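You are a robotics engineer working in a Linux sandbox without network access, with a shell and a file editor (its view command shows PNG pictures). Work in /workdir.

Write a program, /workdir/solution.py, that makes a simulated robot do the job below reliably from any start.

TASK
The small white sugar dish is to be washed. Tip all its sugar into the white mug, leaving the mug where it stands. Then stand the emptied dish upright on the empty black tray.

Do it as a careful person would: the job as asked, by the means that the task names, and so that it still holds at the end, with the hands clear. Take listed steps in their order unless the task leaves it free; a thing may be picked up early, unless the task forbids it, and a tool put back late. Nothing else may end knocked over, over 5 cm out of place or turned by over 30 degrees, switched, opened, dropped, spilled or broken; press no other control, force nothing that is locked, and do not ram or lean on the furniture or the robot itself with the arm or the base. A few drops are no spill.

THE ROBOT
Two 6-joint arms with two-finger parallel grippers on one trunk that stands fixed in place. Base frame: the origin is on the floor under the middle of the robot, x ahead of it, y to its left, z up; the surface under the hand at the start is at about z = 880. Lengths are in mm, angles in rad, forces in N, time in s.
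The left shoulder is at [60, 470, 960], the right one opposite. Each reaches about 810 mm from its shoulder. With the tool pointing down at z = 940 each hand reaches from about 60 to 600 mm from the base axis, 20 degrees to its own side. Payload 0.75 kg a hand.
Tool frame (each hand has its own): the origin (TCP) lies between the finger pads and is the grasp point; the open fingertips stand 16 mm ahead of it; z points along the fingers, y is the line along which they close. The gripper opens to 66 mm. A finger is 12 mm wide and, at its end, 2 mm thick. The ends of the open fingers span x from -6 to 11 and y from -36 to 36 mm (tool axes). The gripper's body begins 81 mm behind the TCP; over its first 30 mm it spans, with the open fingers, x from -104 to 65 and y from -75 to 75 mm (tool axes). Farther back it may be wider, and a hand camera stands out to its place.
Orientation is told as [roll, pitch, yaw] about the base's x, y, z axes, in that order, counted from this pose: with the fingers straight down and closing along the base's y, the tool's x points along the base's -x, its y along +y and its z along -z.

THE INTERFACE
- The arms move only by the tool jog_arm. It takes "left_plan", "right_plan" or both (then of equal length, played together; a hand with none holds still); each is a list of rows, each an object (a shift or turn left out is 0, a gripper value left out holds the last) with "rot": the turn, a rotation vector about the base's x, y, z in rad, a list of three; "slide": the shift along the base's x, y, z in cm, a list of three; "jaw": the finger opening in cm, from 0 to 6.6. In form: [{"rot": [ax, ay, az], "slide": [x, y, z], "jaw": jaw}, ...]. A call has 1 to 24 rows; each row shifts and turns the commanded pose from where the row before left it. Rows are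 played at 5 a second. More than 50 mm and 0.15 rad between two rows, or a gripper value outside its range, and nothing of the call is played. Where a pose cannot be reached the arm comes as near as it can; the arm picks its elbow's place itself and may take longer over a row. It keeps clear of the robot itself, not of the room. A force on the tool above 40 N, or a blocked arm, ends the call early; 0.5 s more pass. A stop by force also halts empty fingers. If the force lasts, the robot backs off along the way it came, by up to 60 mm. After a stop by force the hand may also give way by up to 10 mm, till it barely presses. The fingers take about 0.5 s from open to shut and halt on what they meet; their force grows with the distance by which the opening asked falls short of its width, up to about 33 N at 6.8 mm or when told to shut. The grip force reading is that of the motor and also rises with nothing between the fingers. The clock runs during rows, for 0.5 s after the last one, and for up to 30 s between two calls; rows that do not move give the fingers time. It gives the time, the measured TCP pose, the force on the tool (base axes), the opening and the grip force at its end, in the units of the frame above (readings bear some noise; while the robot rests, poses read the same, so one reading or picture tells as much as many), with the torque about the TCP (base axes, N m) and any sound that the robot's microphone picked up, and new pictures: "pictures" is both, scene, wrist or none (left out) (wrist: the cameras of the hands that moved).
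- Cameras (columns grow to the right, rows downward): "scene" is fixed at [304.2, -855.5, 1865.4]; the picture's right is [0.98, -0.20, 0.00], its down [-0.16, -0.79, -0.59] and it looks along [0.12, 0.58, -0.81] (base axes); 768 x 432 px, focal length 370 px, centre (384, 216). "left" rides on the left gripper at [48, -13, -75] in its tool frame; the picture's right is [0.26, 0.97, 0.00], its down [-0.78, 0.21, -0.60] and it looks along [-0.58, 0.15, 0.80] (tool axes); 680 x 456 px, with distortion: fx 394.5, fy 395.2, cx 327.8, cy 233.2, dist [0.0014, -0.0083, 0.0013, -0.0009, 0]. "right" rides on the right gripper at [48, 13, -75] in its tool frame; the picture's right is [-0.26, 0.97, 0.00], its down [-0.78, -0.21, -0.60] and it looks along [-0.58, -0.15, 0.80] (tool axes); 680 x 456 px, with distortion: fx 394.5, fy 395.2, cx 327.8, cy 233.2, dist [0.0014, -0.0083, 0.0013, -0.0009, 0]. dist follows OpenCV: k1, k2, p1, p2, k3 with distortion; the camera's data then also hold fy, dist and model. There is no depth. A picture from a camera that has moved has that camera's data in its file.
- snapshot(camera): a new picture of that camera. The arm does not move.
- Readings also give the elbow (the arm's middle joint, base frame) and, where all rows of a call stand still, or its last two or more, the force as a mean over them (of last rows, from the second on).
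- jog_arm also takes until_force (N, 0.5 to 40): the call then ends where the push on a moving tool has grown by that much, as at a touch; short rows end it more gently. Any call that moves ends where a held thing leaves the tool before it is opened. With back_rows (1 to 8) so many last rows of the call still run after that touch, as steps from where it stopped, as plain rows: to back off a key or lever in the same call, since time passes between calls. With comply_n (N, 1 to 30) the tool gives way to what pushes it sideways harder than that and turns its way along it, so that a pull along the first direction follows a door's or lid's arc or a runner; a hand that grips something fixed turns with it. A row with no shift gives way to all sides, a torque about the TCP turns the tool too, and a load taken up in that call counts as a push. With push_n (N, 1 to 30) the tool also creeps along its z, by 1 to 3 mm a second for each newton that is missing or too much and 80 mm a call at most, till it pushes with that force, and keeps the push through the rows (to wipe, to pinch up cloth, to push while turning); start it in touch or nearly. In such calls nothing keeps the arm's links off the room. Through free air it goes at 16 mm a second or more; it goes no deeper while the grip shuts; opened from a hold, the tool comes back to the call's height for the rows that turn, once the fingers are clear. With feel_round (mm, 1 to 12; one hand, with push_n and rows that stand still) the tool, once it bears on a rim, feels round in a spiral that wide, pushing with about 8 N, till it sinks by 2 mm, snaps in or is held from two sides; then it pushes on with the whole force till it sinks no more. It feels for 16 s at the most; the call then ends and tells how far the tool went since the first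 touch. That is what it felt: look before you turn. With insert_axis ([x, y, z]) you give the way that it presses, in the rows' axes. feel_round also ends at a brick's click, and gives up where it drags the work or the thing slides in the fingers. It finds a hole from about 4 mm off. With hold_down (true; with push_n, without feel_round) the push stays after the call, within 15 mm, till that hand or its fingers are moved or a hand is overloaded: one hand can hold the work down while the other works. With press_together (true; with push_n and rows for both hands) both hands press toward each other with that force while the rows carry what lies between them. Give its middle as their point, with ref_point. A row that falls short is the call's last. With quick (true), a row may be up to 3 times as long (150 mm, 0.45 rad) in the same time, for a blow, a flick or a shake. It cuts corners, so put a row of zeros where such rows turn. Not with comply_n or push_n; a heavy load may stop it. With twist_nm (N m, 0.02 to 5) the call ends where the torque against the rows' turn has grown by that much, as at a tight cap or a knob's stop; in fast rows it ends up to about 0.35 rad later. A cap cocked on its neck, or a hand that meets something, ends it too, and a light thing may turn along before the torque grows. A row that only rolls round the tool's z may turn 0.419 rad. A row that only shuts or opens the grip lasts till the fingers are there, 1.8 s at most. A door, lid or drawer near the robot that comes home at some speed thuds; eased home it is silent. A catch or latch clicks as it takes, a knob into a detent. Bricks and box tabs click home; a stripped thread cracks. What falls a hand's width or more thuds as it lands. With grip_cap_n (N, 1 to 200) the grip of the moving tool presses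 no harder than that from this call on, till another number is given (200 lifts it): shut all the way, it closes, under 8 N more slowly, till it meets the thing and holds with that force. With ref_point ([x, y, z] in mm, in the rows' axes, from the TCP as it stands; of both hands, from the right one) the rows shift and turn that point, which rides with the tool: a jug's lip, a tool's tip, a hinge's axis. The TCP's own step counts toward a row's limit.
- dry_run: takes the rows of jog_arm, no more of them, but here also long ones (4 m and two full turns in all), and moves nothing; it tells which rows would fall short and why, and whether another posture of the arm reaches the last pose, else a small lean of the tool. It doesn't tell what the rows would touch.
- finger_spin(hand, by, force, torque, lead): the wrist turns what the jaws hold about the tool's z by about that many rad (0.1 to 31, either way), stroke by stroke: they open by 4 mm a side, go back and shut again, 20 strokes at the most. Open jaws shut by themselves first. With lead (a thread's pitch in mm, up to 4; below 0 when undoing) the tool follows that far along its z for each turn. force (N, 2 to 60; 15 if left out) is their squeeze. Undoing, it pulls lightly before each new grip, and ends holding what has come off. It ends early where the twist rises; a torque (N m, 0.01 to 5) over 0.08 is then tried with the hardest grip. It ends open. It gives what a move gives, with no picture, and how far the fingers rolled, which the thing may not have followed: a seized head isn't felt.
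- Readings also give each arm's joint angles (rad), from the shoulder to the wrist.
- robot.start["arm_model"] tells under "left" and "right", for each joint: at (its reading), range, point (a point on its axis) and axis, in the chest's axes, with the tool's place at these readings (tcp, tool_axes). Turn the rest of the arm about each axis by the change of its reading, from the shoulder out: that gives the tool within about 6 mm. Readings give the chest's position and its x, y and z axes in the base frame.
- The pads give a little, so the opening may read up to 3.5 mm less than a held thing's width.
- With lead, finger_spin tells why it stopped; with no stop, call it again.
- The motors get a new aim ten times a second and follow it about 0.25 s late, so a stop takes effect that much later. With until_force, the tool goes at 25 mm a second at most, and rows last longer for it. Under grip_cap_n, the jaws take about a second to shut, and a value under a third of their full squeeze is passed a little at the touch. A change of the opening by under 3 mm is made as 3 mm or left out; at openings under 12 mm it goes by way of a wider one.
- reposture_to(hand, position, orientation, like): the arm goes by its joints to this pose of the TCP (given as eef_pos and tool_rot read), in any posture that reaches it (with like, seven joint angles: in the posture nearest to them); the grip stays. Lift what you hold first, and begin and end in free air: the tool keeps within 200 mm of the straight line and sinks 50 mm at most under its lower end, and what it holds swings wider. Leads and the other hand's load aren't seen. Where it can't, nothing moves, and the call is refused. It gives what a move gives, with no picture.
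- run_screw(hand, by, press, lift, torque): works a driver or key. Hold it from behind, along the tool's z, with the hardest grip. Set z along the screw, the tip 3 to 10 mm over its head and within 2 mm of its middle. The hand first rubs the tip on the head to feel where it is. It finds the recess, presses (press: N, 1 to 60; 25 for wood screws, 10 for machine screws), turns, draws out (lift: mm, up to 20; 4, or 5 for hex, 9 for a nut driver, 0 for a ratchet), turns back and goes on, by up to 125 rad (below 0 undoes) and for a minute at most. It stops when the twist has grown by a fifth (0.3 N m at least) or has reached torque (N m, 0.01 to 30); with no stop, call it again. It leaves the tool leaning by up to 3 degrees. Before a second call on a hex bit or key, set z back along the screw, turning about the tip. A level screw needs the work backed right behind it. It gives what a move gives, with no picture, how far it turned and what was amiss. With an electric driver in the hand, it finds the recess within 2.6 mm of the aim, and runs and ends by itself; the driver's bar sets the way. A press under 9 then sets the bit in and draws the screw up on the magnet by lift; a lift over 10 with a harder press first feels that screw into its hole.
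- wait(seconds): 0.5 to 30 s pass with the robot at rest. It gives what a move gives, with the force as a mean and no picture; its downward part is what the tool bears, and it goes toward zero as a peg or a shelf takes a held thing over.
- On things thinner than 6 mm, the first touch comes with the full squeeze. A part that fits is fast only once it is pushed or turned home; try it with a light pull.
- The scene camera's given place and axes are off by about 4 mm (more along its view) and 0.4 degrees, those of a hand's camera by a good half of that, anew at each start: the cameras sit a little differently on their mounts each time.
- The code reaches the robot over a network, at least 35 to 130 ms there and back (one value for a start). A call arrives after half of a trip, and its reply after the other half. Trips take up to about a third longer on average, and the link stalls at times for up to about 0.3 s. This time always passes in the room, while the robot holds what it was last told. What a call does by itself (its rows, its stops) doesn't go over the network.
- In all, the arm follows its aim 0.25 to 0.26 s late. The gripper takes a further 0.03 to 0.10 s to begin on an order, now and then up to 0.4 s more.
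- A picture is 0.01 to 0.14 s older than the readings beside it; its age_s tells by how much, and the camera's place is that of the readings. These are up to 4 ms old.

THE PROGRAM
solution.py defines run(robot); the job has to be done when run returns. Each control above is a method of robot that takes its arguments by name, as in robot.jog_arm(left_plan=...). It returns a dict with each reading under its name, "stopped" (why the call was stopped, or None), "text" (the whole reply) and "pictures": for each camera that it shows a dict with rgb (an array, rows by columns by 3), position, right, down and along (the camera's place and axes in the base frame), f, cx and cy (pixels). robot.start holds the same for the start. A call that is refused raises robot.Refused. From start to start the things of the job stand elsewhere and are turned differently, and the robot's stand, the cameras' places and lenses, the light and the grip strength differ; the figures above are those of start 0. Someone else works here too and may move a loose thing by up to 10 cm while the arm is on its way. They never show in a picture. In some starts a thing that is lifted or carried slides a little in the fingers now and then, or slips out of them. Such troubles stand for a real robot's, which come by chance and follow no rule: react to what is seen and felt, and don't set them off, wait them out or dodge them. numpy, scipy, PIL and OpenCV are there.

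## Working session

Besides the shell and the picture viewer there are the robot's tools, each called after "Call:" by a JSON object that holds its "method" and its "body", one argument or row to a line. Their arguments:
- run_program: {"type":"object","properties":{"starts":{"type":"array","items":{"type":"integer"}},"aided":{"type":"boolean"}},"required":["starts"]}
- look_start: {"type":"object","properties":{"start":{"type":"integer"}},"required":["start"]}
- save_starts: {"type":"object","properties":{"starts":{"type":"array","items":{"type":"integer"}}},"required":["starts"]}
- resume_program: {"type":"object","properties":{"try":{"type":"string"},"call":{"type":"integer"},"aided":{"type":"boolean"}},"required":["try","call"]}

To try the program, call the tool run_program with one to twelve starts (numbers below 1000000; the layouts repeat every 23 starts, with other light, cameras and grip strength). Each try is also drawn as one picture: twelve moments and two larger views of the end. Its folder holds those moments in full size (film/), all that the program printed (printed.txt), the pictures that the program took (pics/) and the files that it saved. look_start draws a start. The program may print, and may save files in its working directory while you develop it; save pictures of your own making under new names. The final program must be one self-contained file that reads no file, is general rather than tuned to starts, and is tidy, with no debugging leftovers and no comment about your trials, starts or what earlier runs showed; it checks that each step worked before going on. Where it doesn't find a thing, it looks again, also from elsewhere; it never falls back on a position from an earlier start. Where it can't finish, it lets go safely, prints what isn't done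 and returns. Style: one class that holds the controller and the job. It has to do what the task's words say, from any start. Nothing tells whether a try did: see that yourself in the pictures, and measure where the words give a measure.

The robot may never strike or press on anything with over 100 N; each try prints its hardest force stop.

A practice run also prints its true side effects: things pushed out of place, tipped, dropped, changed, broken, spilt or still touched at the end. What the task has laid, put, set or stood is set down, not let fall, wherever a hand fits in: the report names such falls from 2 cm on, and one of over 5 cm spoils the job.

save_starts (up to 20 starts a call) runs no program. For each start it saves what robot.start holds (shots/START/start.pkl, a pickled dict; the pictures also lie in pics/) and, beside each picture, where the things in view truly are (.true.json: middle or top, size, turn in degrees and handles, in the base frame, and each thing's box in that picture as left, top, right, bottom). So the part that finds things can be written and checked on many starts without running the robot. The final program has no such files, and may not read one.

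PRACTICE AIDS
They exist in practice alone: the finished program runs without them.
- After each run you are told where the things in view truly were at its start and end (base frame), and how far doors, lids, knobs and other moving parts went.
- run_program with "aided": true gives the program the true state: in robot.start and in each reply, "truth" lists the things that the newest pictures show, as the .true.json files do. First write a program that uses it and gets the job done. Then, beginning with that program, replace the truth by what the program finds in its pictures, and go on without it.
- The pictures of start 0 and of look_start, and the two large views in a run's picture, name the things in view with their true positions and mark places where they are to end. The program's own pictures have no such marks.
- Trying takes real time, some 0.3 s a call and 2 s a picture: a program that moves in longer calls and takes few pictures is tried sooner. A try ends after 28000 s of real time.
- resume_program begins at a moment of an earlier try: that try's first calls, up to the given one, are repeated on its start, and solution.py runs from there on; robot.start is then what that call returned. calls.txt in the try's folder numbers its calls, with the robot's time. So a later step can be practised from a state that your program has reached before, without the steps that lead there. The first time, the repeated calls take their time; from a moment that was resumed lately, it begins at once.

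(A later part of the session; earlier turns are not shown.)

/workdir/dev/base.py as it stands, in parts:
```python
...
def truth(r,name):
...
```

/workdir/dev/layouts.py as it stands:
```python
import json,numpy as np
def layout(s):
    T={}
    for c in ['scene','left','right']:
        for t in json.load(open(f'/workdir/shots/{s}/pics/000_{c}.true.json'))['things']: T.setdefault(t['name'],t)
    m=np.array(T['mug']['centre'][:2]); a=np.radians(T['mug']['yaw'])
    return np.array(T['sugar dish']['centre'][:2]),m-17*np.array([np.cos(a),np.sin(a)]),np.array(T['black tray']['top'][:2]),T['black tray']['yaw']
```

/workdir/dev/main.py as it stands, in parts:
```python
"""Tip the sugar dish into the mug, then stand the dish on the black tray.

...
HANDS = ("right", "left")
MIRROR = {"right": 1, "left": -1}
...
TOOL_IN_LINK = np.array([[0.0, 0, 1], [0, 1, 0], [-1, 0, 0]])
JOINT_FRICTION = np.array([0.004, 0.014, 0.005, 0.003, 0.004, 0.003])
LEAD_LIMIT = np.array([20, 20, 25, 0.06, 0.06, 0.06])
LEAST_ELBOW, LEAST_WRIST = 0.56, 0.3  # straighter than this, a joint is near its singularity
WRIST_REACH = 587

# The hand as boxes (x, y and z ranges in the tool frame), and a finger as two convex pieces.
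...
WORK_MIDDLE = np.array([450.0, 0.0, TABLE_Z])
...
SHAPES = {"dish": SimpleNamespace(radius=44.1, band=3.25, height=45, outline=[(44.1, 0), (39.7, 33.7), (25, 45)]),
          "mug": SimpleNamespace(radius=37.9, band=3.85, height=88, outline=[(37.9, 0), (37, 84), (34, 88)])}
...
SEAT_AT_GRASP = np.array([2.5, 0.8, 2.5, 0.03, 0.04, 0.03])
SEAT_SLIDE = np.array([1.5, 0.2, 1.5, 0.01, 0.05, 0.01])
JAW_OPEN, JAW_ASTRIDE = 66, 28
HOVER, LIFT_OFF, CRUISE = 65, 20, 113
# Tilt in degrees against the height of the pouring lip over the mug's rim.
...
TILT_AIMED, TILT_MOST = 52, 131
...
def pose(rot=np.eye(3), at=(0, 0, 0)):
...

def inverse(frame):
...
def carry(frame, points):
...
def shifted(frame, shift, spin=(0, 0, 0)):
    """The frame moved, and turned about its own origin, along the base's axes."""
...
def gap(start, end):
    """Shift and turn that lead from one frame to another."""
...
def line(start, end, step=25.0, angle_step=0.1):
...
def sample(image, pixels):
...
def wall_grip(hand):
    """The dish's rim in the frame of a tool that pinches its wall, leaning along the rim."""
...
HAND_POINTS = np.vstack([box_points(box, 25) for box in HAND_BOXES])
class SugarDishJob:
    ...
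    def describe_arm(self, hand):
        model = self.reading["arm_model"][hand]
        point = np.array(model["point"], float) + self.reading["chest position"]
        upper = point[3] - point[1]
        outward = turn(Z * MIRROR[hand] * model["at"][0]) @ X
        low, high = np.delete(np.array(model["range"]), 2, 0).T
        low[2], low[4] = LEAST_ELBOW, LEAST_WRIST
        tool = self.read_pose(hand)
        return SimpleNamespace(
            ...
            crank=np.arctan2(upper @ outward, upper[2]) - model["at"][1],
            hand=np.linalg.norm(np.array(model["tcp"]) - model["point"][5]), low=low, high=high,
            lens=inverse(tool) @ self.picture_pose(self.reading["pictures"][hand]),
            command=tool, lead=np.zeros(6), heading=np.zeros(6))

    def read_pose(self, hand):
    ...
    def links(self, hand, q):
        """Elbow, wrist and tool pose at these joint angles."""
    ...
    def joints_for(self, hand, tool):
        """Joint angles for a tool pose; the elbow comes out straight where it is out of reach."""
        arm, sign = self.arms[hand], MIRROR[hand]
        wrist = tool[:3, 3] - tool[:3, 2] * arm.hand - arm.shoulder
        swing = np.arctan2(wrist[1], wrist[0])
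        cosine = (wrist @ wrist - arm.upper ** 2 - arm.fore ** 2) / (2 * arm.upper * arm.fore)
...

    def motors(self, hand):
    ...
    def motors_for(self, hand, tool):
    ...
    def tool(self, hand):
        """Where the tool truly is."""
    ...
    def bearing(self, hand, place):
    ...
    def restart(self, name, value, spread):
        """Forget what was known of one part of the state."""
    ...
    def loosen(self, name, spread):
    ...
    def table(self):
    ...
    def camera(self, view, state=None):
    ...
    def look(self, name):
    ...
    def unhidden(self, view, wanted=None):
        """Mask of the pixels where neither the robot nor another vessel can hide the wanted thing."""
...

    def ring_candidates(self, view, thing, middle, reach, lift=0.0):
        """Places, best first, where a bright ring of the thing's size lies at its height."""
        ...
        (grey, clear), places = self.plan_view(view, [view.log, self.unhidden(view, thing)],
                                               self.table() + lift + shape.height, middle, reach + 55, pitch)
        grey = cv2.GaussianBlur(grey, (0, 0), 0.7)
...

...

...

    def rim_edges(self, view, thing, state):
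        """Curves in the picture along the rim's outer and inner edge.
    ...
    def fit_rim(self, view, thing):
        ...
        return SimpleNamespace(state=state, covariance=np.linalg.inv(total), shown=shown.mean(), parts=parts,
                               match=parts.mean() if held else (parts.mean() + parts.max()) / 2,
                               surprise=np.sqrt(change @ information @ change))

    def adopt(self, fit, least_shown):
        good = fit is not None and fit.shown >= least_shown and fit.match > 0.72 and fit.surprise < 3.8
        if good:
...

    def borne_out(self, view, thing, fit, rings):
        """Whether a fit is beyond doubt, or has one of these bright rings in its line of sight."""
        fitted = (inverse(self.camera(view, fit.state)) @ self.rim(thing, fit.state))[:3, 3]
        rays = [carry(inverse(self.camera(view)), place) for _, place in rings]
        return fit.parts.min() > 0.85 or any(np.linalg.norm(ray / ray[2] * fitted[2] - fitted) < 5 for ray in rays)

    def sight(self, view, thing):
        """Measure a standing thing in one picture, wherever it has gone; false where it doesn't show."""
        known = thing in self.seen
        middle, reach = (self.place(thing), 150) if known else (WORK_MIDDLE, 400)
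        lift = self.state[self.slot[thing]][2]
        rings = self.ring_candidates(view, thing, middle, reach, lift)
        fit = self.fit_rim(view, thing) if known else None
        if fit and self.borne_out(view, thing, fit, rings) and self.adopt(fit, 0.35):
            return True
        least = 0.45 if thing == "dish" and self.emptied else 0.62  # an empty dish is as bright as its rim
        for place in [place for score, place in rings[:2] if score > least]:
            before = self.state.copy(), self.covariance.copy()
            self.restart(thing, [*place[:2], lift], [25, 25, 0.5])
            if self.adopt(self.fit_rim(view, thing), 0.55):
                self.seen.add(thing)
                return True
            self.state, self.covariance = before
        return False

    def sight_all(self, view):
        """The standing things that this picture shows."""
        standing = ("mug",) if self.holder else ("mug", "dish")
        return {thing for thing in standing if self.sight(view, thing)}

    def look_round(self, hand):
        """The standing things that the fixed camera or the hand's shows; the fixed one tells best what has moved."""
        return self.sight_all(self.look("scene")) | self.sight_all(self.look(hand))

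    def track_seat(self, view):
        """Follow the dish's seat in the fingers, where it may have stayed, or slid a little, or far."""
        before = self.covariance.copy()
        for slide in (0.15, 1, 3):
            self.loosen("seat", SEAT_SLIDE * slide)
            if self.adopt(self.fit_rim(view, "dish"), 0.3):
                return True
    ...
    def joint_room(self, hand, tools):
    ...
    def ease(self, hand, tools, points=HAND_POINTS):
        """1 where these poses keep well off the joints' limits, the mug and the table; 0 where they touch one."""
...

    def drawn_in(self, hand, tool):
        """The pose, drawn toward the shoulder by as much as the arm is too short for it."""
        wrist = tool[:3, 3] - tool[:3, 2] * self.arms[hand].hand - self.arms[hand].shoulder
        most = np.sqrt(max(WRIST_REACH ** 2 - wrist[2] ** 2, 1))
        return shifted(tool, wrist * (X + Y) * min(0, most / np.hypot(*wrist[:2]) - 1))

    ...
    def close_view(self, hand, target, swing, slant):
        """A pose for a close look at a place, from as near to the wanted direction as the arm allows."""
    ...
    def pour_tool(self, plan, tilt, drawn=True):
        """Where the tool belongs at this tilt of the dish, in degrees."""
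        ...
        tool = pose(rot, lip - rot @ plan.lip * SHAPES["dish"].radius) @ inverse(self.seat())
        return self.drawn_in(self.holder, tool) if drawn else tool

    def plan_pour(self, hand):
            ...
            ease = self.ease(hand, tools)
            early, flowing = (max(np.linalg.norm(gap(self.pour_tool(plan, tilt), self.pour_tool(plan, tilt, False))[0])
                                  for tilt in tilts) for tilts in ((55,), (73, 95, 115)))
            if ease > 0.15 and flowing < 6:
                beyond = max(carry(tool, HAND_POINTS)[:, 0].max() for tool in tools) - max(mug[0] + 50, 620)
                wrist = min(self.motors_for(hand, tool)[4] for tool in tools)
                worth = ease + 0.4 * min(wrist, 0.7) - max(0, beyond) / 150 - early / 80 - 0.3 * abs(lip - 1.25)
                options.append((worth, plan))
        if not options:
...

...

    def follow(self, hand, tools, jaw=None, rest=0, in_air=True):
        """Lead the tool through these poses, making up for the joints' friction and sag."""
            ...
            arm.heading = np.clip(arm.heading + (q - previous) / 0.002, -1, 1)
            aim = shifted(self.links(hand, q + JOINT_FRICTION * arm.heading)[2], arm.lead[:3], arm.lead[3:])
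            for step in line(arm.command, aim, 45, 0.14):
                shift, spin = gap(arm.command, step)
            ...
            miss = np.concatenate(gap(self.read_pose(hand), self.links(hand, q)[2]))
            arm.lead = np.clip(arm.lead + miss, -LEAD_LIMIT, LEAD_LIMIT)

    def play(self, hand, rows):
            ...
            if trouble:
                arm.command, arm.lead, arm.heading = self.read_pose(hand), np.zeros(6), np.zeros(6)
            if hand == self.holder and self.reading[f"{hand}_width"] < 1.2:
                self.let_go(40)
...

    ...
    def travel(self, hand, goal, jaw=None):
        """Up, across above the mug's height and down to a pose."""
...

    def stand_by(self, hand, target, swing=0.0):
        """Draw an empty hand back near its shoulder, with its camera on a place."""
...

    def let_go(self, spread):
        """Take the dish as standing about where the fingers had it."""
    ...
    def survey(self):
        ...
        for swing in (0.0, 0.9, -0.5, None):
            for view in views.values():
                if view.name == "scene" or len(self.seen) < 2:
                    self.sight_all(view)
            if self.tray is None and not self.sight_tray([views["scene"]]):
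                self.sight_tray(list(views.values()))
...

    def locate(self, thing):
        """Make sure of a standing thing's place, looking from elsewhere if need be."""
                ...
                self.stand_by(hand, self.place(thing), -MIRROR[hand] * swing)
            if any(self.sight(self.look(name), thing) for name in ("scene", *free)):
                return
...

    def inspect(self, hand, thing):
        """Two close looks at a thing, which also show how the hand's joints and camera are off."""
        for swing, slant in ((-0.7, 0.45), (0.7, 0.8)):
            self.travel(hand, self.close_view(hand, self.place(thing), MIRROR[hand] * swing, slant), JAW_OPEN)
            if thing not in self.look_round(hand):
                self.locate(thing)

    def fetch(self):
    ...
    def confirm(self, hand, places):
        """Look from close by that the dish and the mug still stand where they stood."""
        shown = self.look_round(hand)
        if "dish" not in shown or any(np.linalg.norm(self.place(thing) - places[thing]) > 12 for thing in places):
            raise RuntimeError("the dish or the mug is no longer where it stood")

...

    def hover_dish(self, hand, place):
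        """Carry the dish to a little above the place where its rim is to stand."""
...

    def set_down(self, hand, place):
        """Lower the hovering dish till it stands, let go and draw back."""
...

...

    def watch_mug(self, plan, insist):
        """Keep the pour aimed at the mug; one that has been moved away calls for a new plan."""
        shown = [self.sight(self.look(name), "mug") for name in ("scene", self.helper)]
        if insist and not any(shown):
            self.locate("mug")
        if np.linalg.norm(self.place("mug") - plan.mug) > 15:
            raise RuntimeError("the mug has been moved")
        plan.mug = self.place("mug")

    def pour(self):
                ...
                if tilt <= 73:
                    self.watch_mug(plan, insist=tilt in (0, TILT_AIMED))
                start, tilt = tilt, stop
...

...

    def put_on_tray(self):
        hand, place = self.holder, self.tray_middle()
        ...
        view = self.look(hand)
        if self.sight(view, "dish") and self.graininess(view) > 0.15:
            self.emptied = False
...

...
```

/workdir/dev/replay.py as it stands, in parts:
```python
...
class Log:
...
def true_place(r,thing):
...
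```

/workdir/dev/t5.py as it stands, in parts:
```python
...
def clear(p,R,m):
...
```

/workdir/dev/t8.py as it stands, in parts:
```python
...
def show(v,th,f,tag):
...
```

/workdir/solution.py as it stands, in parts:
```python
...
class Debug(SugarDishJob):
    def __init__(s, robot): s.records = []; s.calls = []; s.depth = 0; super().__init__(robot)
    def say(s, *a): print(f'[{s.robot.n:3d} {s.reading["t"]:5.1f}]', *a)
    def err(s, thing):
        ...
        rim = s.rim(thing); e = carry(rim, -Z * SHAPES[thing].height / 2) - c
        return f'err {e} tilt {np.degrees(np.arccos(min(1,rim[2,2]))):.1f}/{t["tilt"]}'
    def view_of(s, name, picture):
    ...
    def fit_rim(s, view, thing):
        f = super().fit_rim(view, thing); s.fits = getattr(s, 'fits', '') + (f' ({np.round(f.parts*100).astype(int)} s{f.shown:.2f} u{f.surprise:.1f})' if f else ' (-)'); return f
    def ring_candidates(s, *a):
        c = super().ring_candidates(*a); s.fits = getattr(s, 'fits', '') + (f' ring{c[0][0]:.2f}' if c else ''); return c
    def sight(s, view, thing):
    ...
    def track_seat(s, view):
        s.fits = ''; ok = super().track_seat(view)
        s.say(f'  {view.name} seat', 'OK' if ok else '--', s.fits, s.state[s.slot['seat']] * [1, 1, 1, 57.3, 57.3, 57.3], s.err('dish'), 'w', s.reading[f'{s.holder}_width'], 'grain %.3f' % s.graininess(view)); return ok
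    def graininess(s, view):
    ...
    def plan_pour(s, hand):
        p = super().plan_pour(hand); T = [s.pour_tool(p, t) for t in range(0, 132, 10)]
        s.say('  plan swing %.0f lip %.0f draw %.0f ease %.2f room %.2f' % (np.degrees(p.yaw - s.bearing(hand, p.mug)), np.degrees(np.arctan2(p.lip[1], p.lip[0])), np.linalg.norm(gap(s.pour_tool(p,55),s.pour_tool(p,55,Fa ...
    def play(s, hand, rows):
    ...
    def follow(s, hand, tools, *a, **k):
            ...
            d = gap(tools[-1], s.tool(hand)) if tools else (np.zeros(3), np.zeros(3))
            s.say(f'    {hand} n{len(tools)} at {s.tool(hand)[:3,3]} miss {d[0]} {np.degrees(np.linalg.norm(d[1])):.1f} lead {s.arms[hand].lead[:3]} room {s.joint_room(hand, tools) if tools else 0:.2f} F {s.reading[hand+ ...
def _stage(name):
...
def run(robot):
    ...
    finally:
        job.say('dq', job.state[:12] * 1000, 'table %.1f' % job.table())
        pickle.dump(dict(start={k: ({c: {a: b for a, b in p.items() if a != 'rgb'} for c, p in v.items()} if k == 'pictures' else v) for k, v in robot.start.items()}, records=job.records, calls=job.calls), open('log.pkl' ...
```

View /tmp/a.png

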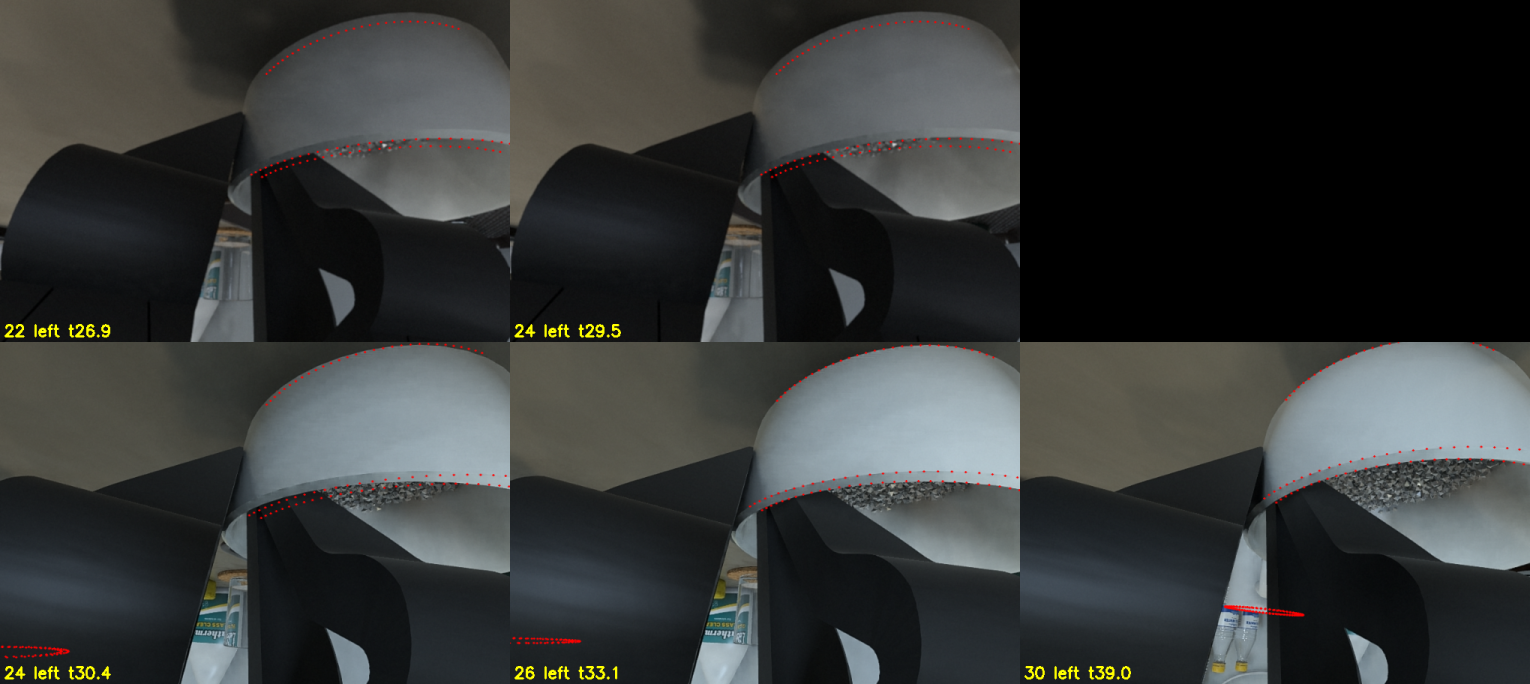

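```bash
cd /workdir && cp dev/main.py dev/main_v2.py && python - <<'E'
s=open('dev/main.py').read()
def rep(a,b):
    global s
    assert s.count(a)==1,(s.count(a),a)
    s=s.replace(a,b)
rep("""JOINT_FRICTION = np.array([0.004, 0.014, 0.005, 0.003, 0.004, 0.003])
""","""# How far the joints trail their command: a fixed part, and a part for each metre that the tool is out.
JOINT_SAG = np.array([[0, 0.0156, -0.011, 0, 0, 0], [0, -0.0626, 0, 0, 0, 0]])
JOINT_FRICTION = np.array([[0.0037, 0.006, 0.007, 0.0024, 0.003, 0.0015], [0, 0.024, 0, 0, 0, 0]])
""")
rep("""LEAST_ELBOW, LEAST_WRIST = 0.56, 0.3  # straighter than this, a joint is near its singularity
WRIST_REACH = 587
""","""# Near a straight elbow the joints' friction reads as a large force, so the wrist is kept within an easy reach.
LEAST_ELBOW, LEAST_WRIST = 0.64, 0.3
EASY_REACH, FULL_REACH = 566, 583
""")
rep("""    def borne_out(self, view, thing, fit, rings):
        \"\"\"Whether a fit is beyond doubt, or has one of these bright rings in its line of sight.\"\"\"
        fitted = (inverse(self.camera(view, fit.state)) @ self.rim(thing, fit.state))[:3, 3]
        rays = [carry(inverse(self.camera(view)), place) for _, place in rings]
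        return fit.parts.min() > 0.85 or any(np.linalg.norm(ray / ray[2] * fitted[2] - fitted) < 5 for ray in rays)

    def sight(self, view, thing):
        \"\"\"Measure a standing thing in one picture, wherever it has gone; false where it doesn't show.\"\"\"
        known = thing in self.seen
        middle, reach = (self.place(thing), 150) if known else (WORK_MIDDLE, 400)
        lift = self.state[self.slot[thing]][2]
        rings = self.ring_candidates(view, thing, middle, reach, lift)
        fit = self.fit_rim(view, thing) if known else None
        if fit and self.borne_out(view, thing, fit, rings) and self.adopt(fit, 0.35):
            return True
        least = 0.45 if thing == "dish" and self.emptied else 0.62  # an empty dish is as bright as its rim
        for place in [place for score, place in rings[:2] if score > least]:
            before = self.state.copy(), self.covariance.copy()
            self.restart(thing, [*place[:2], lift], [25, 25, 0.5])
            if self.adopt(self.fit_rim(view, thing), 0.55):
                self.seen.add(thing)
                return True
            self.state, self.covariance = before
        return False

    def sight_all(self, view):
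        \"\"\"The standing things that this picture shows.\"\"\"
        standing = ("mug",) if self.holder else ("mug", "dish")
        return {thing for thing in standing if self.sight(view, thing)}

    def look_round(self, hand):
        \"\"\"The standing things that the fixed camera or the hand's shows; the fixed one tells best what has moved.\"\"\"
        return self.sight_all(self.look("scene")) | self.sight_all(self.look(hand))

    def track_seat(self, view):
        \"\"\"Follow the dish's seat in the fingers, where it may have stayed, or slid a little, or far.\"\"\"
        before = self.covariance.copy()
        for slide in (0.15, 1, 3):
            self.loosen("seat", SEAT_SLIDE * slide)
            if self.adopt(self.fit_rim(view, "dish"), 0.3):
                return True
        self.covariance = before
        return False
""","""    def sight_in_place(self, view, thing):
        \"\"\"Measure a thing where it is thought to stand; a doubtful fit has to lie on a bright ring as well.\"\"\"
        before = self.state, self.covariance
        fit = self.fit_rim(view, thing)
        if self.adopt(fit, 0.35):
            if fit.parts.min() > 0.85 or self.ring_candidates(view, thing, self.place(thing), 4):
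                return True
        self.state, self.covariance = before
        return False

    def sight_anew(self, view, thing):
        \"\"\"Search a picture for a thing that is not yet found, or may have been moved.\"\"\"
        middle, reach = (self.place(thing), 150) if thing in self.seen else (WORK_MIDDLE, 400)
        least = 0.45 if thing == "dish" and self.emptied else 0.62  # an empty dish is as bright as its rim
        for score, place in self.ring_candidates(view, thing, middle, reach)[:2]:
            before = self.state.copy(), self.covariance.copy()
            self.restart(thing, [*place[:2], self.state[self.slot[thing]][2]], [25, 25, 0.5])
            if score > least and self.adopt(self.fit_rim(view, thing), 0.55):
                self.seen.add(thing)
                return True
            self.state, self.covariance = before
        return False

    def sight(self, views, thing):
        \"\"\"Measure a standing thing in these pictures, the most trusted first; the cameras that show it.\"\"\"
        shown = set()
        for view in views:
            if (thing in self.seen and self.sight_in_place(view, thing)) or (not shown and self.sight_anew(view, thing)):
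                shown.add(view.name)
        return shown

    def look_round(self, hand):
        \"\"\"Look with the fixed camera and an empty hand's; for each thing, the cameras that show it.\"\"\"
        views = [self.look("scene"), self.look(hand)]
        return {thing: self.sight(views, thing) for thing in ("mug", "dish")}

    def track_seat(self, view):
        \"\"\"Follow the dish's seat in the fingers, where it may have stayed, or slid a little, or far.\"\"\"
        before, fits = self.covariance.copy(), []
        for slide in (0.15, 1, 3):
            self.loosen("seat", SEAT_SLIDE * slide)
            fit = self.fit_rim(view, "dish")
            if fit is not None and fit.surprise < MOST_SURPRISE:
                fits.append(fit)
                if fit.match > 0.86:
                    break
        self.covariance = before
        return self.adopt(max(fits, key=lambda fit: fit.match - 0.05 * fits.index(fit), default=None), 0.3)
""")
rep("fit.match > 0.72 and fit.surprise < 3.8","fit.match > LEAST_MATCH and fit.surprise < MOST_SURPRISE")
rep("JAW_OPEN, JAW_ASTRIDE = 66, 28\n","LEAST_MATCH, MOST_SURPRISE = 0.72, 3.8\nJAW_OPEN, JAW_ASTRIDE = 66, 28\n")
rep("match=parts.mean() if held else (parts.mean() + parts.max()) / 2,","match=(parts.sum() - 0.67 * parts.min()) / (len(parts) - 0.67),")
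rep("def ring_candidates(self, view, thing, middle, reach, lift=0.0):","def ring_candidates(self, view, thing, middle, reach):")
rep("self.table() + lift + shape.height, middle, reach + 55, pitch)","self.place(thing)[2], middle, reach + 55, pitch)")
rep("""    def drawn_in(self, hand, tool):
        \"\"\"The pose, drawn toward the shoulder by as much as the arm is too short for it.\"\"\"
        wrist = tool[:3, 3] - tool[:3, 2] * self.arms[hand].hand - self.arms[hand].shoulder
        most = np.sqrt(max(WRIST_REACH ** 2 - wrist[2] ** 2, 1))
""","""    def wrist(self, hand, tool):
        \"\"\"From the shoulder to the wrist, for a tool pose.\"\"\"
        return tool[:3, 3] - tool[:3, 2] * self.arms[hand].hand - self.arms[hand].shoulder

    def drawn_in(self, hand, tool, reach=EASY_REACH):
        \"\"\"The pose, drawn toward the shoulder by as much as its wrist lies beyond this reach.\"\"\"
        wrist = self.wrist(hand, tool)
        most = np.sqrt(max(reach ** 2 - wrist[2] ** 2, 1))
""")
rep("        wrist = tool[:3, 3] - tool[:3, 2] * arm.hand - arm.shoulder\n        swing =","        wrist = self.wrist(hand, tool)\n        swing =")
rep("        return self.drawn_in(self.holder, tool) if drawn else tool\n","        return self.drawn_in(self.holder, tool, np.interp(tilt, (45, 64), (EASY_REACH, FULL_REACH))) if drawn else tool\n")
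rep("""            early, flowing = (max(np.linalg.norm(gap(self.pour_tool(plan, tilt), self.pour_tool(plan, tilt, False))[0])
                                  for tilt in tilts) for tilts in ((55,), (73, 95, 115)))
            if ease > 0.15 and flowing < 6:
                beyond = max(carry(tool, HAND_POINTS)[:, 0].max() for tool in tools) - max(mug[0] + 50, 620)
                wrist = min(self.motors_for(hand, tool)[4] for tool in tools)
                worth = ease + 0.4 * min(wrist, 0.7) - max(0, beyond) / 150 - early / 80 - 0.3 * abs(lip - 1.25)
""","""            early, *flowing = (np.linalg.norm(self.wrist(hand, self.pour_tool(plan, tilt, False)))
                               for tilt in (55, 73, 95, 115))
            if ease > 0.15 and max(flowing) < FULL_REACH + 6:
                stretch = max(0, early - 540) / 120 + max(0, max(flowing) - 520) / 80
                beyond = max(carry(tool, HAND_POINTS)[:, 0].max() for tool in tools) - max(mug[0] + 50, 620)
                bend = min(self.motors_for(hand, tool)[4] for tool in tools)
                worth = ease + 0.4 * min(bend, 0.7) - max(0, beyond) / 150 - stretch - 0.3 * abs(lip - 1.25)
""")
rep("""    def follow(self, hand, tools,""","""    def aim_for(self, hand, q):
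        \"\"\"The command that brings the joints to these angles, against their sag and their friction.\"\"\"
        arm = self.arms[hand]
        load = [1, np.linalg.norm((self.links(hand, q)[2][:3, 3] - arm.shoulder)[:2]) / 1000]
        trail = load @ JOINT_SAG + load @ JOINT_FRICTION * arm.heading
        return shifted(self.links(hand, q + trail)[2], arm.lead[:3], arm.lead[3:])

    def follow(self, hand, tools,""")
rep("""\"\"\"Lead the tool through these poses, making up for the joints' friction and sag.\"\"\"""","""\"\"\"Lead the tool through these poses, and learn from what it misses the last one by.\"\"\"""")
rep("""            aim = shifted(self.links(hand, q + JOINT_FRICTION * arm.heading)[2], arm.lead[:3], arm.lead[3:])
            for step in line(arm.command, aim, 45, 0.14):""","""            for step in line(arm.command, self.aim_for(hand, q), 45, 0.14):""")
rep("np.clip(arm.lead + miss, -LEAD_LIMIT, LEAD_LIMIT)","np.clip(arm.lead + 0.7 * miss, -LEAD_LIMIT, LEAD_LIMIT)")
rep("""                arm.command, arm.lead, arm.heading = self.read_pose(hand), np.zeros(6), np.zeros(6)
""","""                arm.heading = np.zeros(6)
                arm.command = self.aim_for(hand, self.motors(hand))
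""")
rep("""            for view in views.values():
                if view.name == "scene" or len(self.seen) < 2:
                    self.sight_all(view)
""","""            for view, thing in product(views.values(), ("mug", "dish")):
                if view.name == "scene" or len(self.seen) < 2:
                    self.sight([view], thing)
""")
rep("""            if any(self.sight(self.look(name), thing) for name in ("scene", *free)):""","""            if any(self.sight([self.look(name)], thing) for name in ("scene", *free)):""")
rep("""        for swing, slant in ((-0.7, 0.45), (0.7, 0.8)):
            self.travel(hand, self.close_view(hand, self.place(thing), MIRROR[hand] * swing, slant), JAW_OPEN)
            if thing not in self.look_round(hand):
                self.locate(thing)
""","""        sightings = 0
        for swing, slant in ((-0.7, 0.45), (0.7, 0.8), (0.2, 0.3), (-0.3, 0.7)):
            self.travel(hand, self.close_view(hand, self.place(thing), MIRROR[hand] * swing, slant), JAW_OPEN)
            cameras = self.look_round(hand)[thing]
            if not cameras:
                self.locate(thing)
            sightings += hand in cameras
            if sightings == 2:
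                return
        if not sightings:
            raise RuntimeError(f"the {hand} hand's camera does not show the {thing}")
""")
rep("""        shown = self.look_round(hand)
        if "dish" not in shown or any(np.linalg.norm(self.place(thing) - places[thing]) > 12 for thing in places):""","""        shown = self.look_round(hand)["dish"]
        if not shown or any(np.linalg.norm(self.place(thing) - places[thing]) > 12 for thing in places):""")
rep("""    def watch_mug(self, plan, insist):
        \"\"\"Keep the pour aimed at the mug; one that has been moved away calls for a new plan.\"\"\"
        shown = [self.sight(self.look(name), "mug") for name in ("scene", self.helper)]
        if insist and not any(shown):
            self.locate("mug")
        if np.linalg.norm(self.place("mug") - plan.mug) > 15:
""","""    def watch_mug(self, plan, close):
        \"\"\"Keep the pour aimed at the mug, which the dish may hide; one that has been moved calls for a new plan.\"\"\"
        scene = self.look("scene")
        in_view = sample(self.unhidden(scene, "mug"), self.rim_edges(scene, "mug", self.state)).mean() > 0.9
        gone = not self.sight([scene, *close, self.look(self.helper)], "mug") and in_view
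        if gone or np.linalg.norm(self.place("mug") - plan.mug) > 15:
""")
rep("self.watch_mug(plan, insist=tilt in (0, TILT_AIMED))","self.watch_mug(plan, [view] if tilt == 0 else [])")
rep("""if self.sight(view, "dish") and self.graininess(view) > 0.15:""","""if self.sight([view], "dish") and self.graininess(view) > 0.15:""")
open('dev/main.py','w').write(s)
E
cat > dev/debug.py <<'E'


# ---- practice instrumentation ----
import pickle, time, traceback, copy
np.set_printoptions(linewidth=220, suppress=True, precision=1)
LOG = open('log.txt', 'w')
class Spy:
    def __init__(s, robot): s.rb = robot; s.start = robot.start; s.Refused = robot.Refused; s.n = 0; s.truth = {}; s.last = {}; s.events = []; s.take(robot.start)
    def take(s, r):
        T = r.get('truth') or []
        if isinstance(T, dict): T = T['things']
        if r.get('pictures'):
            s.truth = {t['name']: t for t in T}
            for k in ('mug', 'black tray', 'sugar dish'):
                if k in s.truth:
                    c = np.array(s.truth[k].get('centre') or s.truth[k].get('top'), float)
                    if k == 'sugar dish' and getattr(s, 'job', None) and (s.job.holder or s.job.origin is not None and k not in s.last): s.last.pop(k, 0) if s.job.holder else s.last.update({k: c}); continue
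                    if k in s.last and np.linalg.norm(c - s.last[k]) > 4: s.events.append(f'{k} moved {c - s.last[k]} @{s.n}')
                    s.last[k] = c
        return r
    def __getattr__(s, k):
        if k == 'job': raise AttributeError
        f = getattr(s.rb, k)
        def g(**kw): s.n += 1; return s.take(f(**kw))
        return g
class Debug(SugarDishJob):
    def __init__(s, robot): s.records = []; s.calls = []; s.fits = ''; s.fmax = 0; s.stage = ''; robot.job = s; s.holder = s.origin = None; super().__init__(robot)
    def say(s, *a): print(f'[{s.robot.n:3d} {s.reading["t"]:5.1f}]', *a, file=LOG)
    def err(s, thing):
        t = s.robot.truth.get({'dish': 'sugar dish'}.get(thing, thing))
        if not t: return ''
        c = np.array(t['centre'], float)
        if thing == 'mug': a = np.radians(t['yaw']); c[:2] -= 17 * np.array([np.cos(a), np.sin(a)])
        rim = s.rim(thing); e = carry(rim, -Z * SHAPES[thing].height / 2) - c
        return f'err {e} tilt {np.degrees(np.arccos(min(1,rim[2,2]))):.1f}/{t["tilt"]}'
    def view_of(s, name, picture):
        v = super().view_of(name, picture); v.n = s.robot.n; v.truth = s.robot.truth
        s.records.append(dict(n=v.n, name=name, picture={k: p for k, p in picture.items() if k != 'rgb'}, state=s.state.copy(), covariance=s.covariance.copy(), holder=s.holder, grip=s.grip, seen=set(s.seen), tray=s.tray, truth=s.robot.truth, stage=s.stage, emptied=s.emptied,
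                              reading={k: p for k, p in s.reading.items() if k not in ('pictures', 'truth')}))
        return v
    def fit_rim(s, view, thing):
        f = super().fit_rim(view, thing); s.fits += (f' ({np.round(f.parts*100).astype(int)} s{f.shown:.2f} u{f.surprise:.1f})' if f else ' (-)'); return f
    def ring_candidates(s, *a):
        c = super().ring_candidates(*a); s.fits += (f' ring{c[0][0]:.2f}' if c else ' noring'); return c
    def sight_in_place(s, view, thing):
        s.fits = ''; ok = super().sight_in_place(view, thing)
        if ok or '[' in s.fits: s.say(f'  #{view.n} {view.name} {thing}', 'OK' if ok else '--', s.fits, s.place(thing), s.err(thing))
        return ok
    def sight_anew(s, view, thing):
        s.fits = ''; known = thing in s.seen; old = s.place(thing); ok = super().sight_anew(view, thing)
        if ok or '[' in s.fits: s.say(f'  #{view.n} {view.name} {thing} anew', 'OK' if ok else '--', s.fits, s.place(thing), s.err(thing))
        if ok and known: s.robot.events.append(f'{thing} anew by {view.name} {np.linalg.norm(s.place(thing) - old):.0f} @{view.n}')
        return ok
    def track_seat(s, view):
        s.fits = ''; old = s.state[s.slot['seat']].copy(); ok = super().track_seat(view); k = [1, 1, 1, 57.3, 57.3, 57.3]
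        s.say(f'  {view.name} seat', 'OK' if ok else '--', s.fits, s.state[s.slot['seat']] * k, s.err('dish'), 'w', s.reading[f'{s.holder}_width'], 'grain %.3f' % s.graininess(view))
        d = (s.state[s.slot['seat']] - old) * k
        if not ok: s.robot.events.append(f'seat lost @{view.n}')
        elif s.stage != 'pick' and abs(d).max() > 2.8: s.robot.events.append(f'slide z{d[2]:.0f} r{d[4]:.0f} @{view.n}')
        return ok
    def graininess(s, view):
        g = super().graininess(view)
        if not s.holder: s.say('  grain %.3f' % g)
        return g
    def tray_match(s, *a):
        r = super().tray_match(*a); s.say('  tray', [v.name for v in a[0]], '%.2f' % r[0], r[1][:2, 3] if r[1] is not None else '', s.robot.truth.get('black tray', {}).get('top')); return r
    def plan_pour(s, hand):
        p = super().plan_pour(hand); T = [s.pour_tool(p, t) for t in range(0, 132, 10)]
        s.say('  plan swing %.0f lip %.0f draw %.0f ease %.2f room %.2f' % (np.degrees(p.yaw - s.bearing(hand, p.mug)), np.degrees(np.arctan2(p.lip[1], p.lip[0])), np.linalg.norm(gap(s.pour_tool(p,55),s.pour_tool(p,55,False))[0]), s.ease(hand, T), s.joint_room(hand, T))); return p
    def play(s, hand, rows):
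        arm = s.arms[hand]; before = s.motors(hand); cmd = arm.command.copy(); heading = arm.heading.copy()
        try: super().play(hand, rows)
        finally:
            s.fmax = max(s.fmax, np.linalg.norm(s.reading[hand + '_ft_force']))
            s.calls.append(dict(n=s.robot.n, hand=hand, rows=rows, before=before, cmd=cmd, q_cmd=s.joints_for(hand, cmd), q=s.motors(hand), heading=heading, holder=s.holder, stage=s.stage, reading={k: p for k, p in s.reading.items() if k not in ('pictures', 'truth')}))
    def follow(s, hand, tools, *a, **k):
        try: super().follow(hand, tools, *a, **k)
        except RuntimeError as e: s.say('STOP', e, s.reading['text'].replace('\n', ' | ')); raise
        d = gap(tools[-1], s.tool(hand)) if tools else (np.zeros(3), np.zeros(3))
        s.say(f'    {hand} n{len(tools)} at {s.tool(hand)[:3,3]} miss {d[0]} {np.degrees(np.linalg.norm(d[1])):.1f} lead {s.arms[hand].lead[:3]} room {s.joint_room(hand, tools) if tools else 0:.2f} q3 {s.motors(hand)[2]:.2f} F {np.linalg.norm(s.reading[hand+"_ft_force"]):.0f} w {s.reading[hand+"_width"]}')
    def step(s):
        try: return super().step()
        except Exception as e: s.say('SETBACK', e); raise
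def _stage(name):
    def f(s, *a, **k):
        s.stage = name; s.say(name, *[x for x in a if isinstance(x, str)]); return getattr(SugarDishJob, name)(s, *a, **k)
    setattr(Debug, name, f)
for _n in ('survey', 'locate', 'inspect', 'pick', 'set_down', 'pour', 'put_on_tray', 'stand_by', 'hover_dish'): _stage(_n)
def run(robot):
    job = Debug(Spy(robot))
    try: job.run()
    except Exception: print(traceback.format_exc())
    finally:
        job.say('dq', job.state[:12] * 1000, 'table %.1f' % job.table()); LOG.close()
        print('F %.0f;' % job.fmax, '; '.join(job.robot.events)[:400])
        pickle.dump(dict(start={k: ({c: {a: b for a, b in p.items() if a != 'rgb'} for c, p in v.items()} if k == 'pictures' else v) for k, v in robot.start.items()}, records=job.records, calls=job.calls), open('log.pkl', 'wb'))
E
cat dev/main.py dev/debug.py > solution.py
(cd dev; python t11.py 0 12 > /tmp/o1 2>&1 & python t11.py 12 23 > /tmp/o2 2>&1; wait; cat /tmp/o1 /tmp/o2 | cut -c1-200)
```

```text
 0 d[484. 147.] m[ 521. -200.] right -3.70 sw   0 left  1.00 sw   0 spot [484.   2.] bare 1.00 e 1.00 0.1s | pour swing -60 lip -60 draw 0 ease 1.00 room 0.29 xmax 600 tray 1.00 0.2s
 1 d[386. -11.] m[ 383. -167.] right  1.00 sw   0 left  1.00 sw   0 0.0s | pour swing -53 lip -60 draw 0 ease 1.00 room 0.49 xmax 503 tray 1.00 0.2s
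 2 d[400. -34.] m[588. -60.] right  1.00 sw  -0 left  1.00 sw   0 0.0s | pour swing -38 lip -90 draw 16 ease 0.54 room 0.08 xmax 634 tray 1.00 0.2s
 3 d[320.  34.] m[ 506. -132.] right  1.00 sw   0 left  1.00 sw   0 0.0s | pour swing -38 lip -70 draw 0 ease 0.87 room 0.29 xmax 618 tray 1.00 0.2s
 4 d[301.  10.] m[ 489. -180.] right  1.00 sw   0 left  1.00 sw   0 0.0s | pour swing -53 lip -60 draw 0 ease 1.00 room 0.29 xmax 592 tray 1.00 0.2s
 5 d[470. 189.] m[ 434. -136.] right -3.70 sw   0 left  1.00 sw   0 spot [367.  86.] bare 1.00 e 1.00 0.1s | pour swing -53 lip -60 draw 0 ease 1.00 room 0.29 xmax 552 tray 1.00 0.2s
 6 d[370.  92.] m[ 586. -182.] right  1.00 sw   0 left  1.00 sw   0 0.0s | pour swing -38 lip -80 draw 0 ease 0.70 room 0.29 xmax 647 tray 1.00 0.2s
 7 d[383.  12.] m[ 531. -101.] right  1.00 sw   0 left  1.00 sw  -0 0.0s | pour swing -53 lip -70 draw 0 ease 0.87 room 0.24 xmax 614 tray 1.00 0.2s
 8 d[303. 117.] m[ 353. -167.] right  1.00 sw   0 left  1.00 sw   0 0.0s | pour swing -53 lip -60 draw 0 ease 1.00 room 0.49 xmax 477 tray 1.00 0.2s
 9 d[385. 175.] m[ 456. -168.] right -3.70 sw   0 left  1.00 sw   0 spot [427.  73.] bare 0.99 e 1.00 0.2s | pour swing -53 lip -60 draw 0 ease 1.00 room 0.29 xmax 566 tray 1.00 0.2s
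10 d[381.  12.] m[ 395. -113.] right  0.95 sw -26 left  0.98 sw  -9 0.0s | pour swing -53 lip -60 draw 0 ease 1.00 room 0.29 xmax 521 tray 1.00 0.2s
11 d[516. 100.] m[ 529. -115.] right -3.70 sw   0 left  1.00 sw   0 spot [382.  45.] bare 1.00 e 1.00 0.1s | pour swing -45 lip -70 draw 0 ease 0.87 room 0.29 xmax 626 tray 1.00 0.2s
12 d[506. 125.] m[ 426. -229.] right -3.70 sw   0 left  1.00 sw   0 spot [404.  83.] bare 1.00 e 1.00 0.2s | pour swing -53 lip -60 draw 0 ease 1.00 room 0.49 xmax 527 tray 1.00 0.2s
13 d[348. 131.] m[ 484. -132.] right  1.00 sw   0 left  1.00 sw   0 0.0s | pour swing -60 lip -60 draw 0 ease 1.00 room 0.29 xmax 581 tray 1.00 0.2s
14 d[389. 124.] m[ 560. -212.] right  0.98 sw   9 left  1.00 sw   0 0.0s | pour swing -45 lip -70 draw 0 ease 0.87 room 0.29 xmax 634 tray 1.00 0.2s
15 d[359. 159.] m[ 338. -126.] right  0.61 sw  26 left  1.00 sw   0 0.0s | pour swing -53 lip -60 draw 0 ease 1.00 room 0.49 xmax 473 tray 1.00 0.2s
16 d[402.  22.] m[ 459. -114.] right  1.00 sw   0 left  1.00 sw   0 0.0s | pour swing -60 lip -60 draw 0 ease 1.00 room 0.29 xmax 563 tray 1.00 0.2s
17 d[493. 144.] m[ 549. -148.] right -3.70 sw   0 left  1.00 sw  -0 spot [415.  66.] bare 0.99 e 1.00 0.1s | pour swing -53 lip -70 draw 0 ease 0.87 room 0.27 xmax 620 tray 1.00 0.2s
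18 d[459.   5.] m[ 427. -150.] right  1.00 sw  -0 left  1.00 sw   0 0.0s | pour swing -53 lip -60 draw 0 ease 1.00 room 0.29 xmax 544 tray 1.00 0.2s
19 d[495. 118.] m[ 404. -150.] right -3.70 sw   0 left  1.00 sw   0 spot [393.  76.] bare 1.00 e 1.00 0.1s | pour swing -53 lip -60 draw 0 ease 1.00 room 0.39 xmax 524 tray 1.00 0.2s
20 d[306. 108.] m[ 357. -170.] right  1.00 sw   0 left  1.00 sw  -0 0.0s | pour swing -53 lip -60 draw 0 ease 1.00 room 0.49 xmax 480 tray 1.00 0.2s
21 d[447. 144.] m[464. -93.] right -3.70 sw   0 left  1.00 sw  -0 spot [313.  89.] bare 1.00 e 1.00 0.1s | pour swing -60 lip -60 draw 0 ease 1.00 room 0.29 xmax 570 tray 1.00 0.2s
22 d[407.  77.] m[ 556. -166.] right  1.00 sw   0 left  1.00 sw   0 0.0s | pour swing -53 lip -70 draw 0 ease 0.87 room 0.27 xmax 624 tray 1.00 0.2s
(660, -50) r 732 none
(640, -120) r 677 pour swing -30 lip -90 draw 23 ease 0.54 room 0.15 xmax 688
(680, -200) r 676 pour swing -30 lip -90 draw 21 ease 0.54 room 0.15 xmax 720
(700, -300) r 662 pour swing -30 lip -90 draw 7 ease 0.54 room 0.20 xmax 736
(300, -280) r 306 pour swing -60 lip -60 draw 0 ease 1.00 room 0.43 xmax 396
(280, -150) r 388 pour swing -53 lip -60 draw 0 ease 1.00 room 0.49 xmax 424
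(300, 0) r 528 pour swing -53 lip -60 draw 0 ease 1.00 room 0.29 xmax 458
(650, -280) r 620 pour swing -22 lip -90 draw 0 ease 0.54 room 0.29 xmax 696
(500, 50) r 681 pour swing -30 lip -90 draw 26 ease 0.54 room 0.15 xmax 594
(560, 20) r 700 pour swing -38 lip -90 draw 47 ease 0.54 room 0.10 xmax 623
(400, -330) r 368 pour swing -53 lip -60 draw 0 ease 1.00 room 0.49 xmax 478
```

```bash
cd /workdir && cat > dev/t18.py <<'E'
# false locks: put the prior of a thing some way off its true place and see whether the fit at the prior is adopted
from replay import *
rng=np.random.default_rng(0); rows=[]
for d in sys.argv[1:]:
    L=Log(d); J=L.J
    for i,r in enumerate(L.rec):
        if r['name']==r['holder'] and i%3 or r['n']>110 or r['name']=='scene' and i%3: continue
        v=L.view(r); J.emptied=r.get('emptied',False)
        for th in J.seen-({'dish'} if J.holder else set()):
            for k in range(2):
                st=J.state.copy(); a=rng.uniform(0,7); dist=rng.uniform(20,100); J.state[J.slot[th]][:2]+=dist*np.array([np.cos(a),np.sin(a)])
                cv=J.covariance.copy(); ok=bool(J.sight([v],th)); left=np.linalg.norm(J.state[J.slot[th]]-st[J.slot[th]]); J.state,J.covariance=st,cv
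                rows.append((ok,left))
                if ok and left>10: print(d,r['n'],r['name'],th,'moved %.0f left %.0f'%(dist,left),'sd %.3f'%np.sqrt(np.diag(cv)[J.slot[r['name']]][3]) if r['name'] in HANDS else '')
rows=np.array(rows); print(len(rows),rows[:,0].mean())
E
cat > dev/t16.py <<'E'
# re-run the estimator over a recorded run with the present code (the motions are the recorded ones)
from replay import *
L=Log(sys.argv[1]); J=L.J; last=int(sys.argv[2]); fits=[]
def wrap(view,thing,f=J.fit_rim):
    r=f(view,thing); fits.append(f'({np.round(r.parts*100).astype(int)} s{r.shown:.2f} u{r.surprise:.1f})' if r else '(-)'); return r
def wrap2(*a,f=J.ring_candidates):
    r=f(*a); fits.append('ring'+','.join('%.2f'%c[0] for c in r[:2])); return r
J.fit_rim=wrap; J.ring_candidates=wrap2
def err(r,thing):
    c=true_place(r,thing)
    if c is None: return ''
    rim=J.rim(thing); return f"err {carry(rim,-Z*SHAPES[thing].height/2)-c} tilt {np.degrees(np.arccos(min(1,rim[2,2]))):.1f}/{r['truth'][{'dish':'sugar dish'}.get(thing,thing)]['tilt']}"
scene=set()
for r in L.rec:
    if r['n']>last: break
    J.reading=r['reading']; J.tray=r['tray']
    if r['holder']!=J.holder:
        if r['holder']: J.grip,J.holder=wall_grip(r['holder']),r['holder']; J.restart('seat',np.zeros(6),SEAT_AT_GRASP)
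        else: J.let_go(6)
    v=L.view(r,False)
    if r['n']==0 and r['name']!='scene' and len(J.seen)==2: continue
    if r['name']==J.holder:
        fits.clear(); ok=J.track_seat(v); print(r['n'],r['name'],'seat',ok,*fits,J.state[J.slot['seat']]*[1,1,1,57.3,57.3,57.3],err(r,'dish')); continue
    for th in ('mug','dish'):
        if th=='dish' and J.holder: continue
        fits.clear(); ok=J.sight([v],th) if v.name=='scene' or th not in scene else J.sight_in_place(v,th)
        if v.name=='scene': scene=scene|{th} if ok else scene-{th}
        elif '[' in ''.join(fits): print(r['n'],r['name'],th,bool(ok),*fits,err(r,th))
print(J.state[:12]*1000,J.table())
E
cd dev; (python t18.py 011_start17 011_start11 011_start8 > /tmp/o1 2>&1 &  python t16.py 011_start17 60 > /tmp/o2 2>&1; wait; cat /tmp/o1 /tmp/o2 | cut -c1-200)
```

```text
011_start17 5 right mug moved 23 left 16 sd 0.050
011_start17 5 right mug moved 34 left 29 sd 0.050
011_start17 11 left mug moved 49 left 47 sd 0.050
011_start17 51 left mug moved 86 left 84 sd 0.050
011_start17 99 left mug moved 67 left 67 sd 0.050
011_start17 105 left mug moved 80 left 80 sd 0.050
011_start17 105 left mug moved 51 left 51 sd 0.050
011_start11 5 right mug moved 45 left 37 sd 0.050
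011_start11 5 right mug moved 57 left 51 sd 0.050
011_start11 8 left dish moved 83 left 13 sd 0.050
011_start11 8 left dish moved 66 left 13 sd 0.050
011_start11 11 left mug moved 82 left 11 sd 0.012
011_start11 11 left mug moved 54 left 12 sd 0.012
011_start11 45 right mug moved 54 left 10 sd 0.016
011_start11 45 right mug moved 67 left 10 sd 0.016
011_start8 4 left mug moved 95 left 22 sd 0.050
011_start8 4 left mug moved 20 left 19 sd 0.050
011_start8 10 right dish moved 38 left 13 sd 0.013
011_start8 10 right dish moved 34 left 14 sd 0.013
272 0.45588235294117646
5 right mug True ([100 100] s1.00 u0.8) err [-4.   5.   1.1] tilt 0.0/0
8 left dish True ([100  55] s1.00 u3.0) ring0.90 err [1.3 6.7 0.5] tilt 0.0/0
11 left mug False ([39 30] s1.00 u1.3) err [-0.4  8.6  1. ] tilt 0.0/0
11 left dish True ([100  68] s1.00 u1.1) ring0.85 err [0.9 8.3 0.6] tilt 0.0/0
13 left mug False ([47 45] s1.00 u1.1) err [-0.8 10.4  1.1] tilt 0.0/0
13 left dish True ([100  75] s1.00 u0.4) ring0.84 err [0.9 8.5 0.6] tilt 0.0/0
14 right mug True ([100 100] s1.00 u0.5) err [-1.4  9.9  1.2] tilt 0.0/0
24 left mug False ([42 33] s0.53 u0.3) err [-1.4 10.4  1.2] tilt 0.0/0
24 left dish True ([100  68] s0.99 u1.4) ring0.73 err [ 0.1  8.7 -0.1] tilt 0.0/0
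28 left dish True ([81 64] s0.78 u0.6) ring0.79 err [ 0.2  8.7 -0.2] tilt 0.0/0
Traceback (most recent call last):
  File "/workdir/dev/t16.py", line 23, in <module>
    fits.clear(); ok=J.track_seat(v); print(r['n'],r['name'],'seat',ok,*fits,J.state[J.slot['seat']]*[1,1,1,57.3,57.3,57.3],err(r,'dish')); continue
                     ~~~~~~~~~~~~^^^
  File "/workdir/dev/main.py", line 516, in track_seat
    return self.adopt(max(fits, key=lambda fit: fit.match - 0.05 * fits.index(fit), default=None), 0.3)
                      ~~~^^^^^^^^^^^^^^^^^^^^^^^^^^^^^^^^^^^^^^^^^^^^^^^^^^^^^^^^^^^^^^^^^^^^^^^^
  File "/workdir/dev/main.py", line 516, in <lambda>
    return self.adopt(max(fits, key=lambda fit: fit.match - 0.05 * fits.index(fit), default=None), 0.3)
                                                                   ~~~~~~~~~~^^^^^
ValueError: The truth value of an array with more than one element is ambiguous. Use a.any() or a.all()
```

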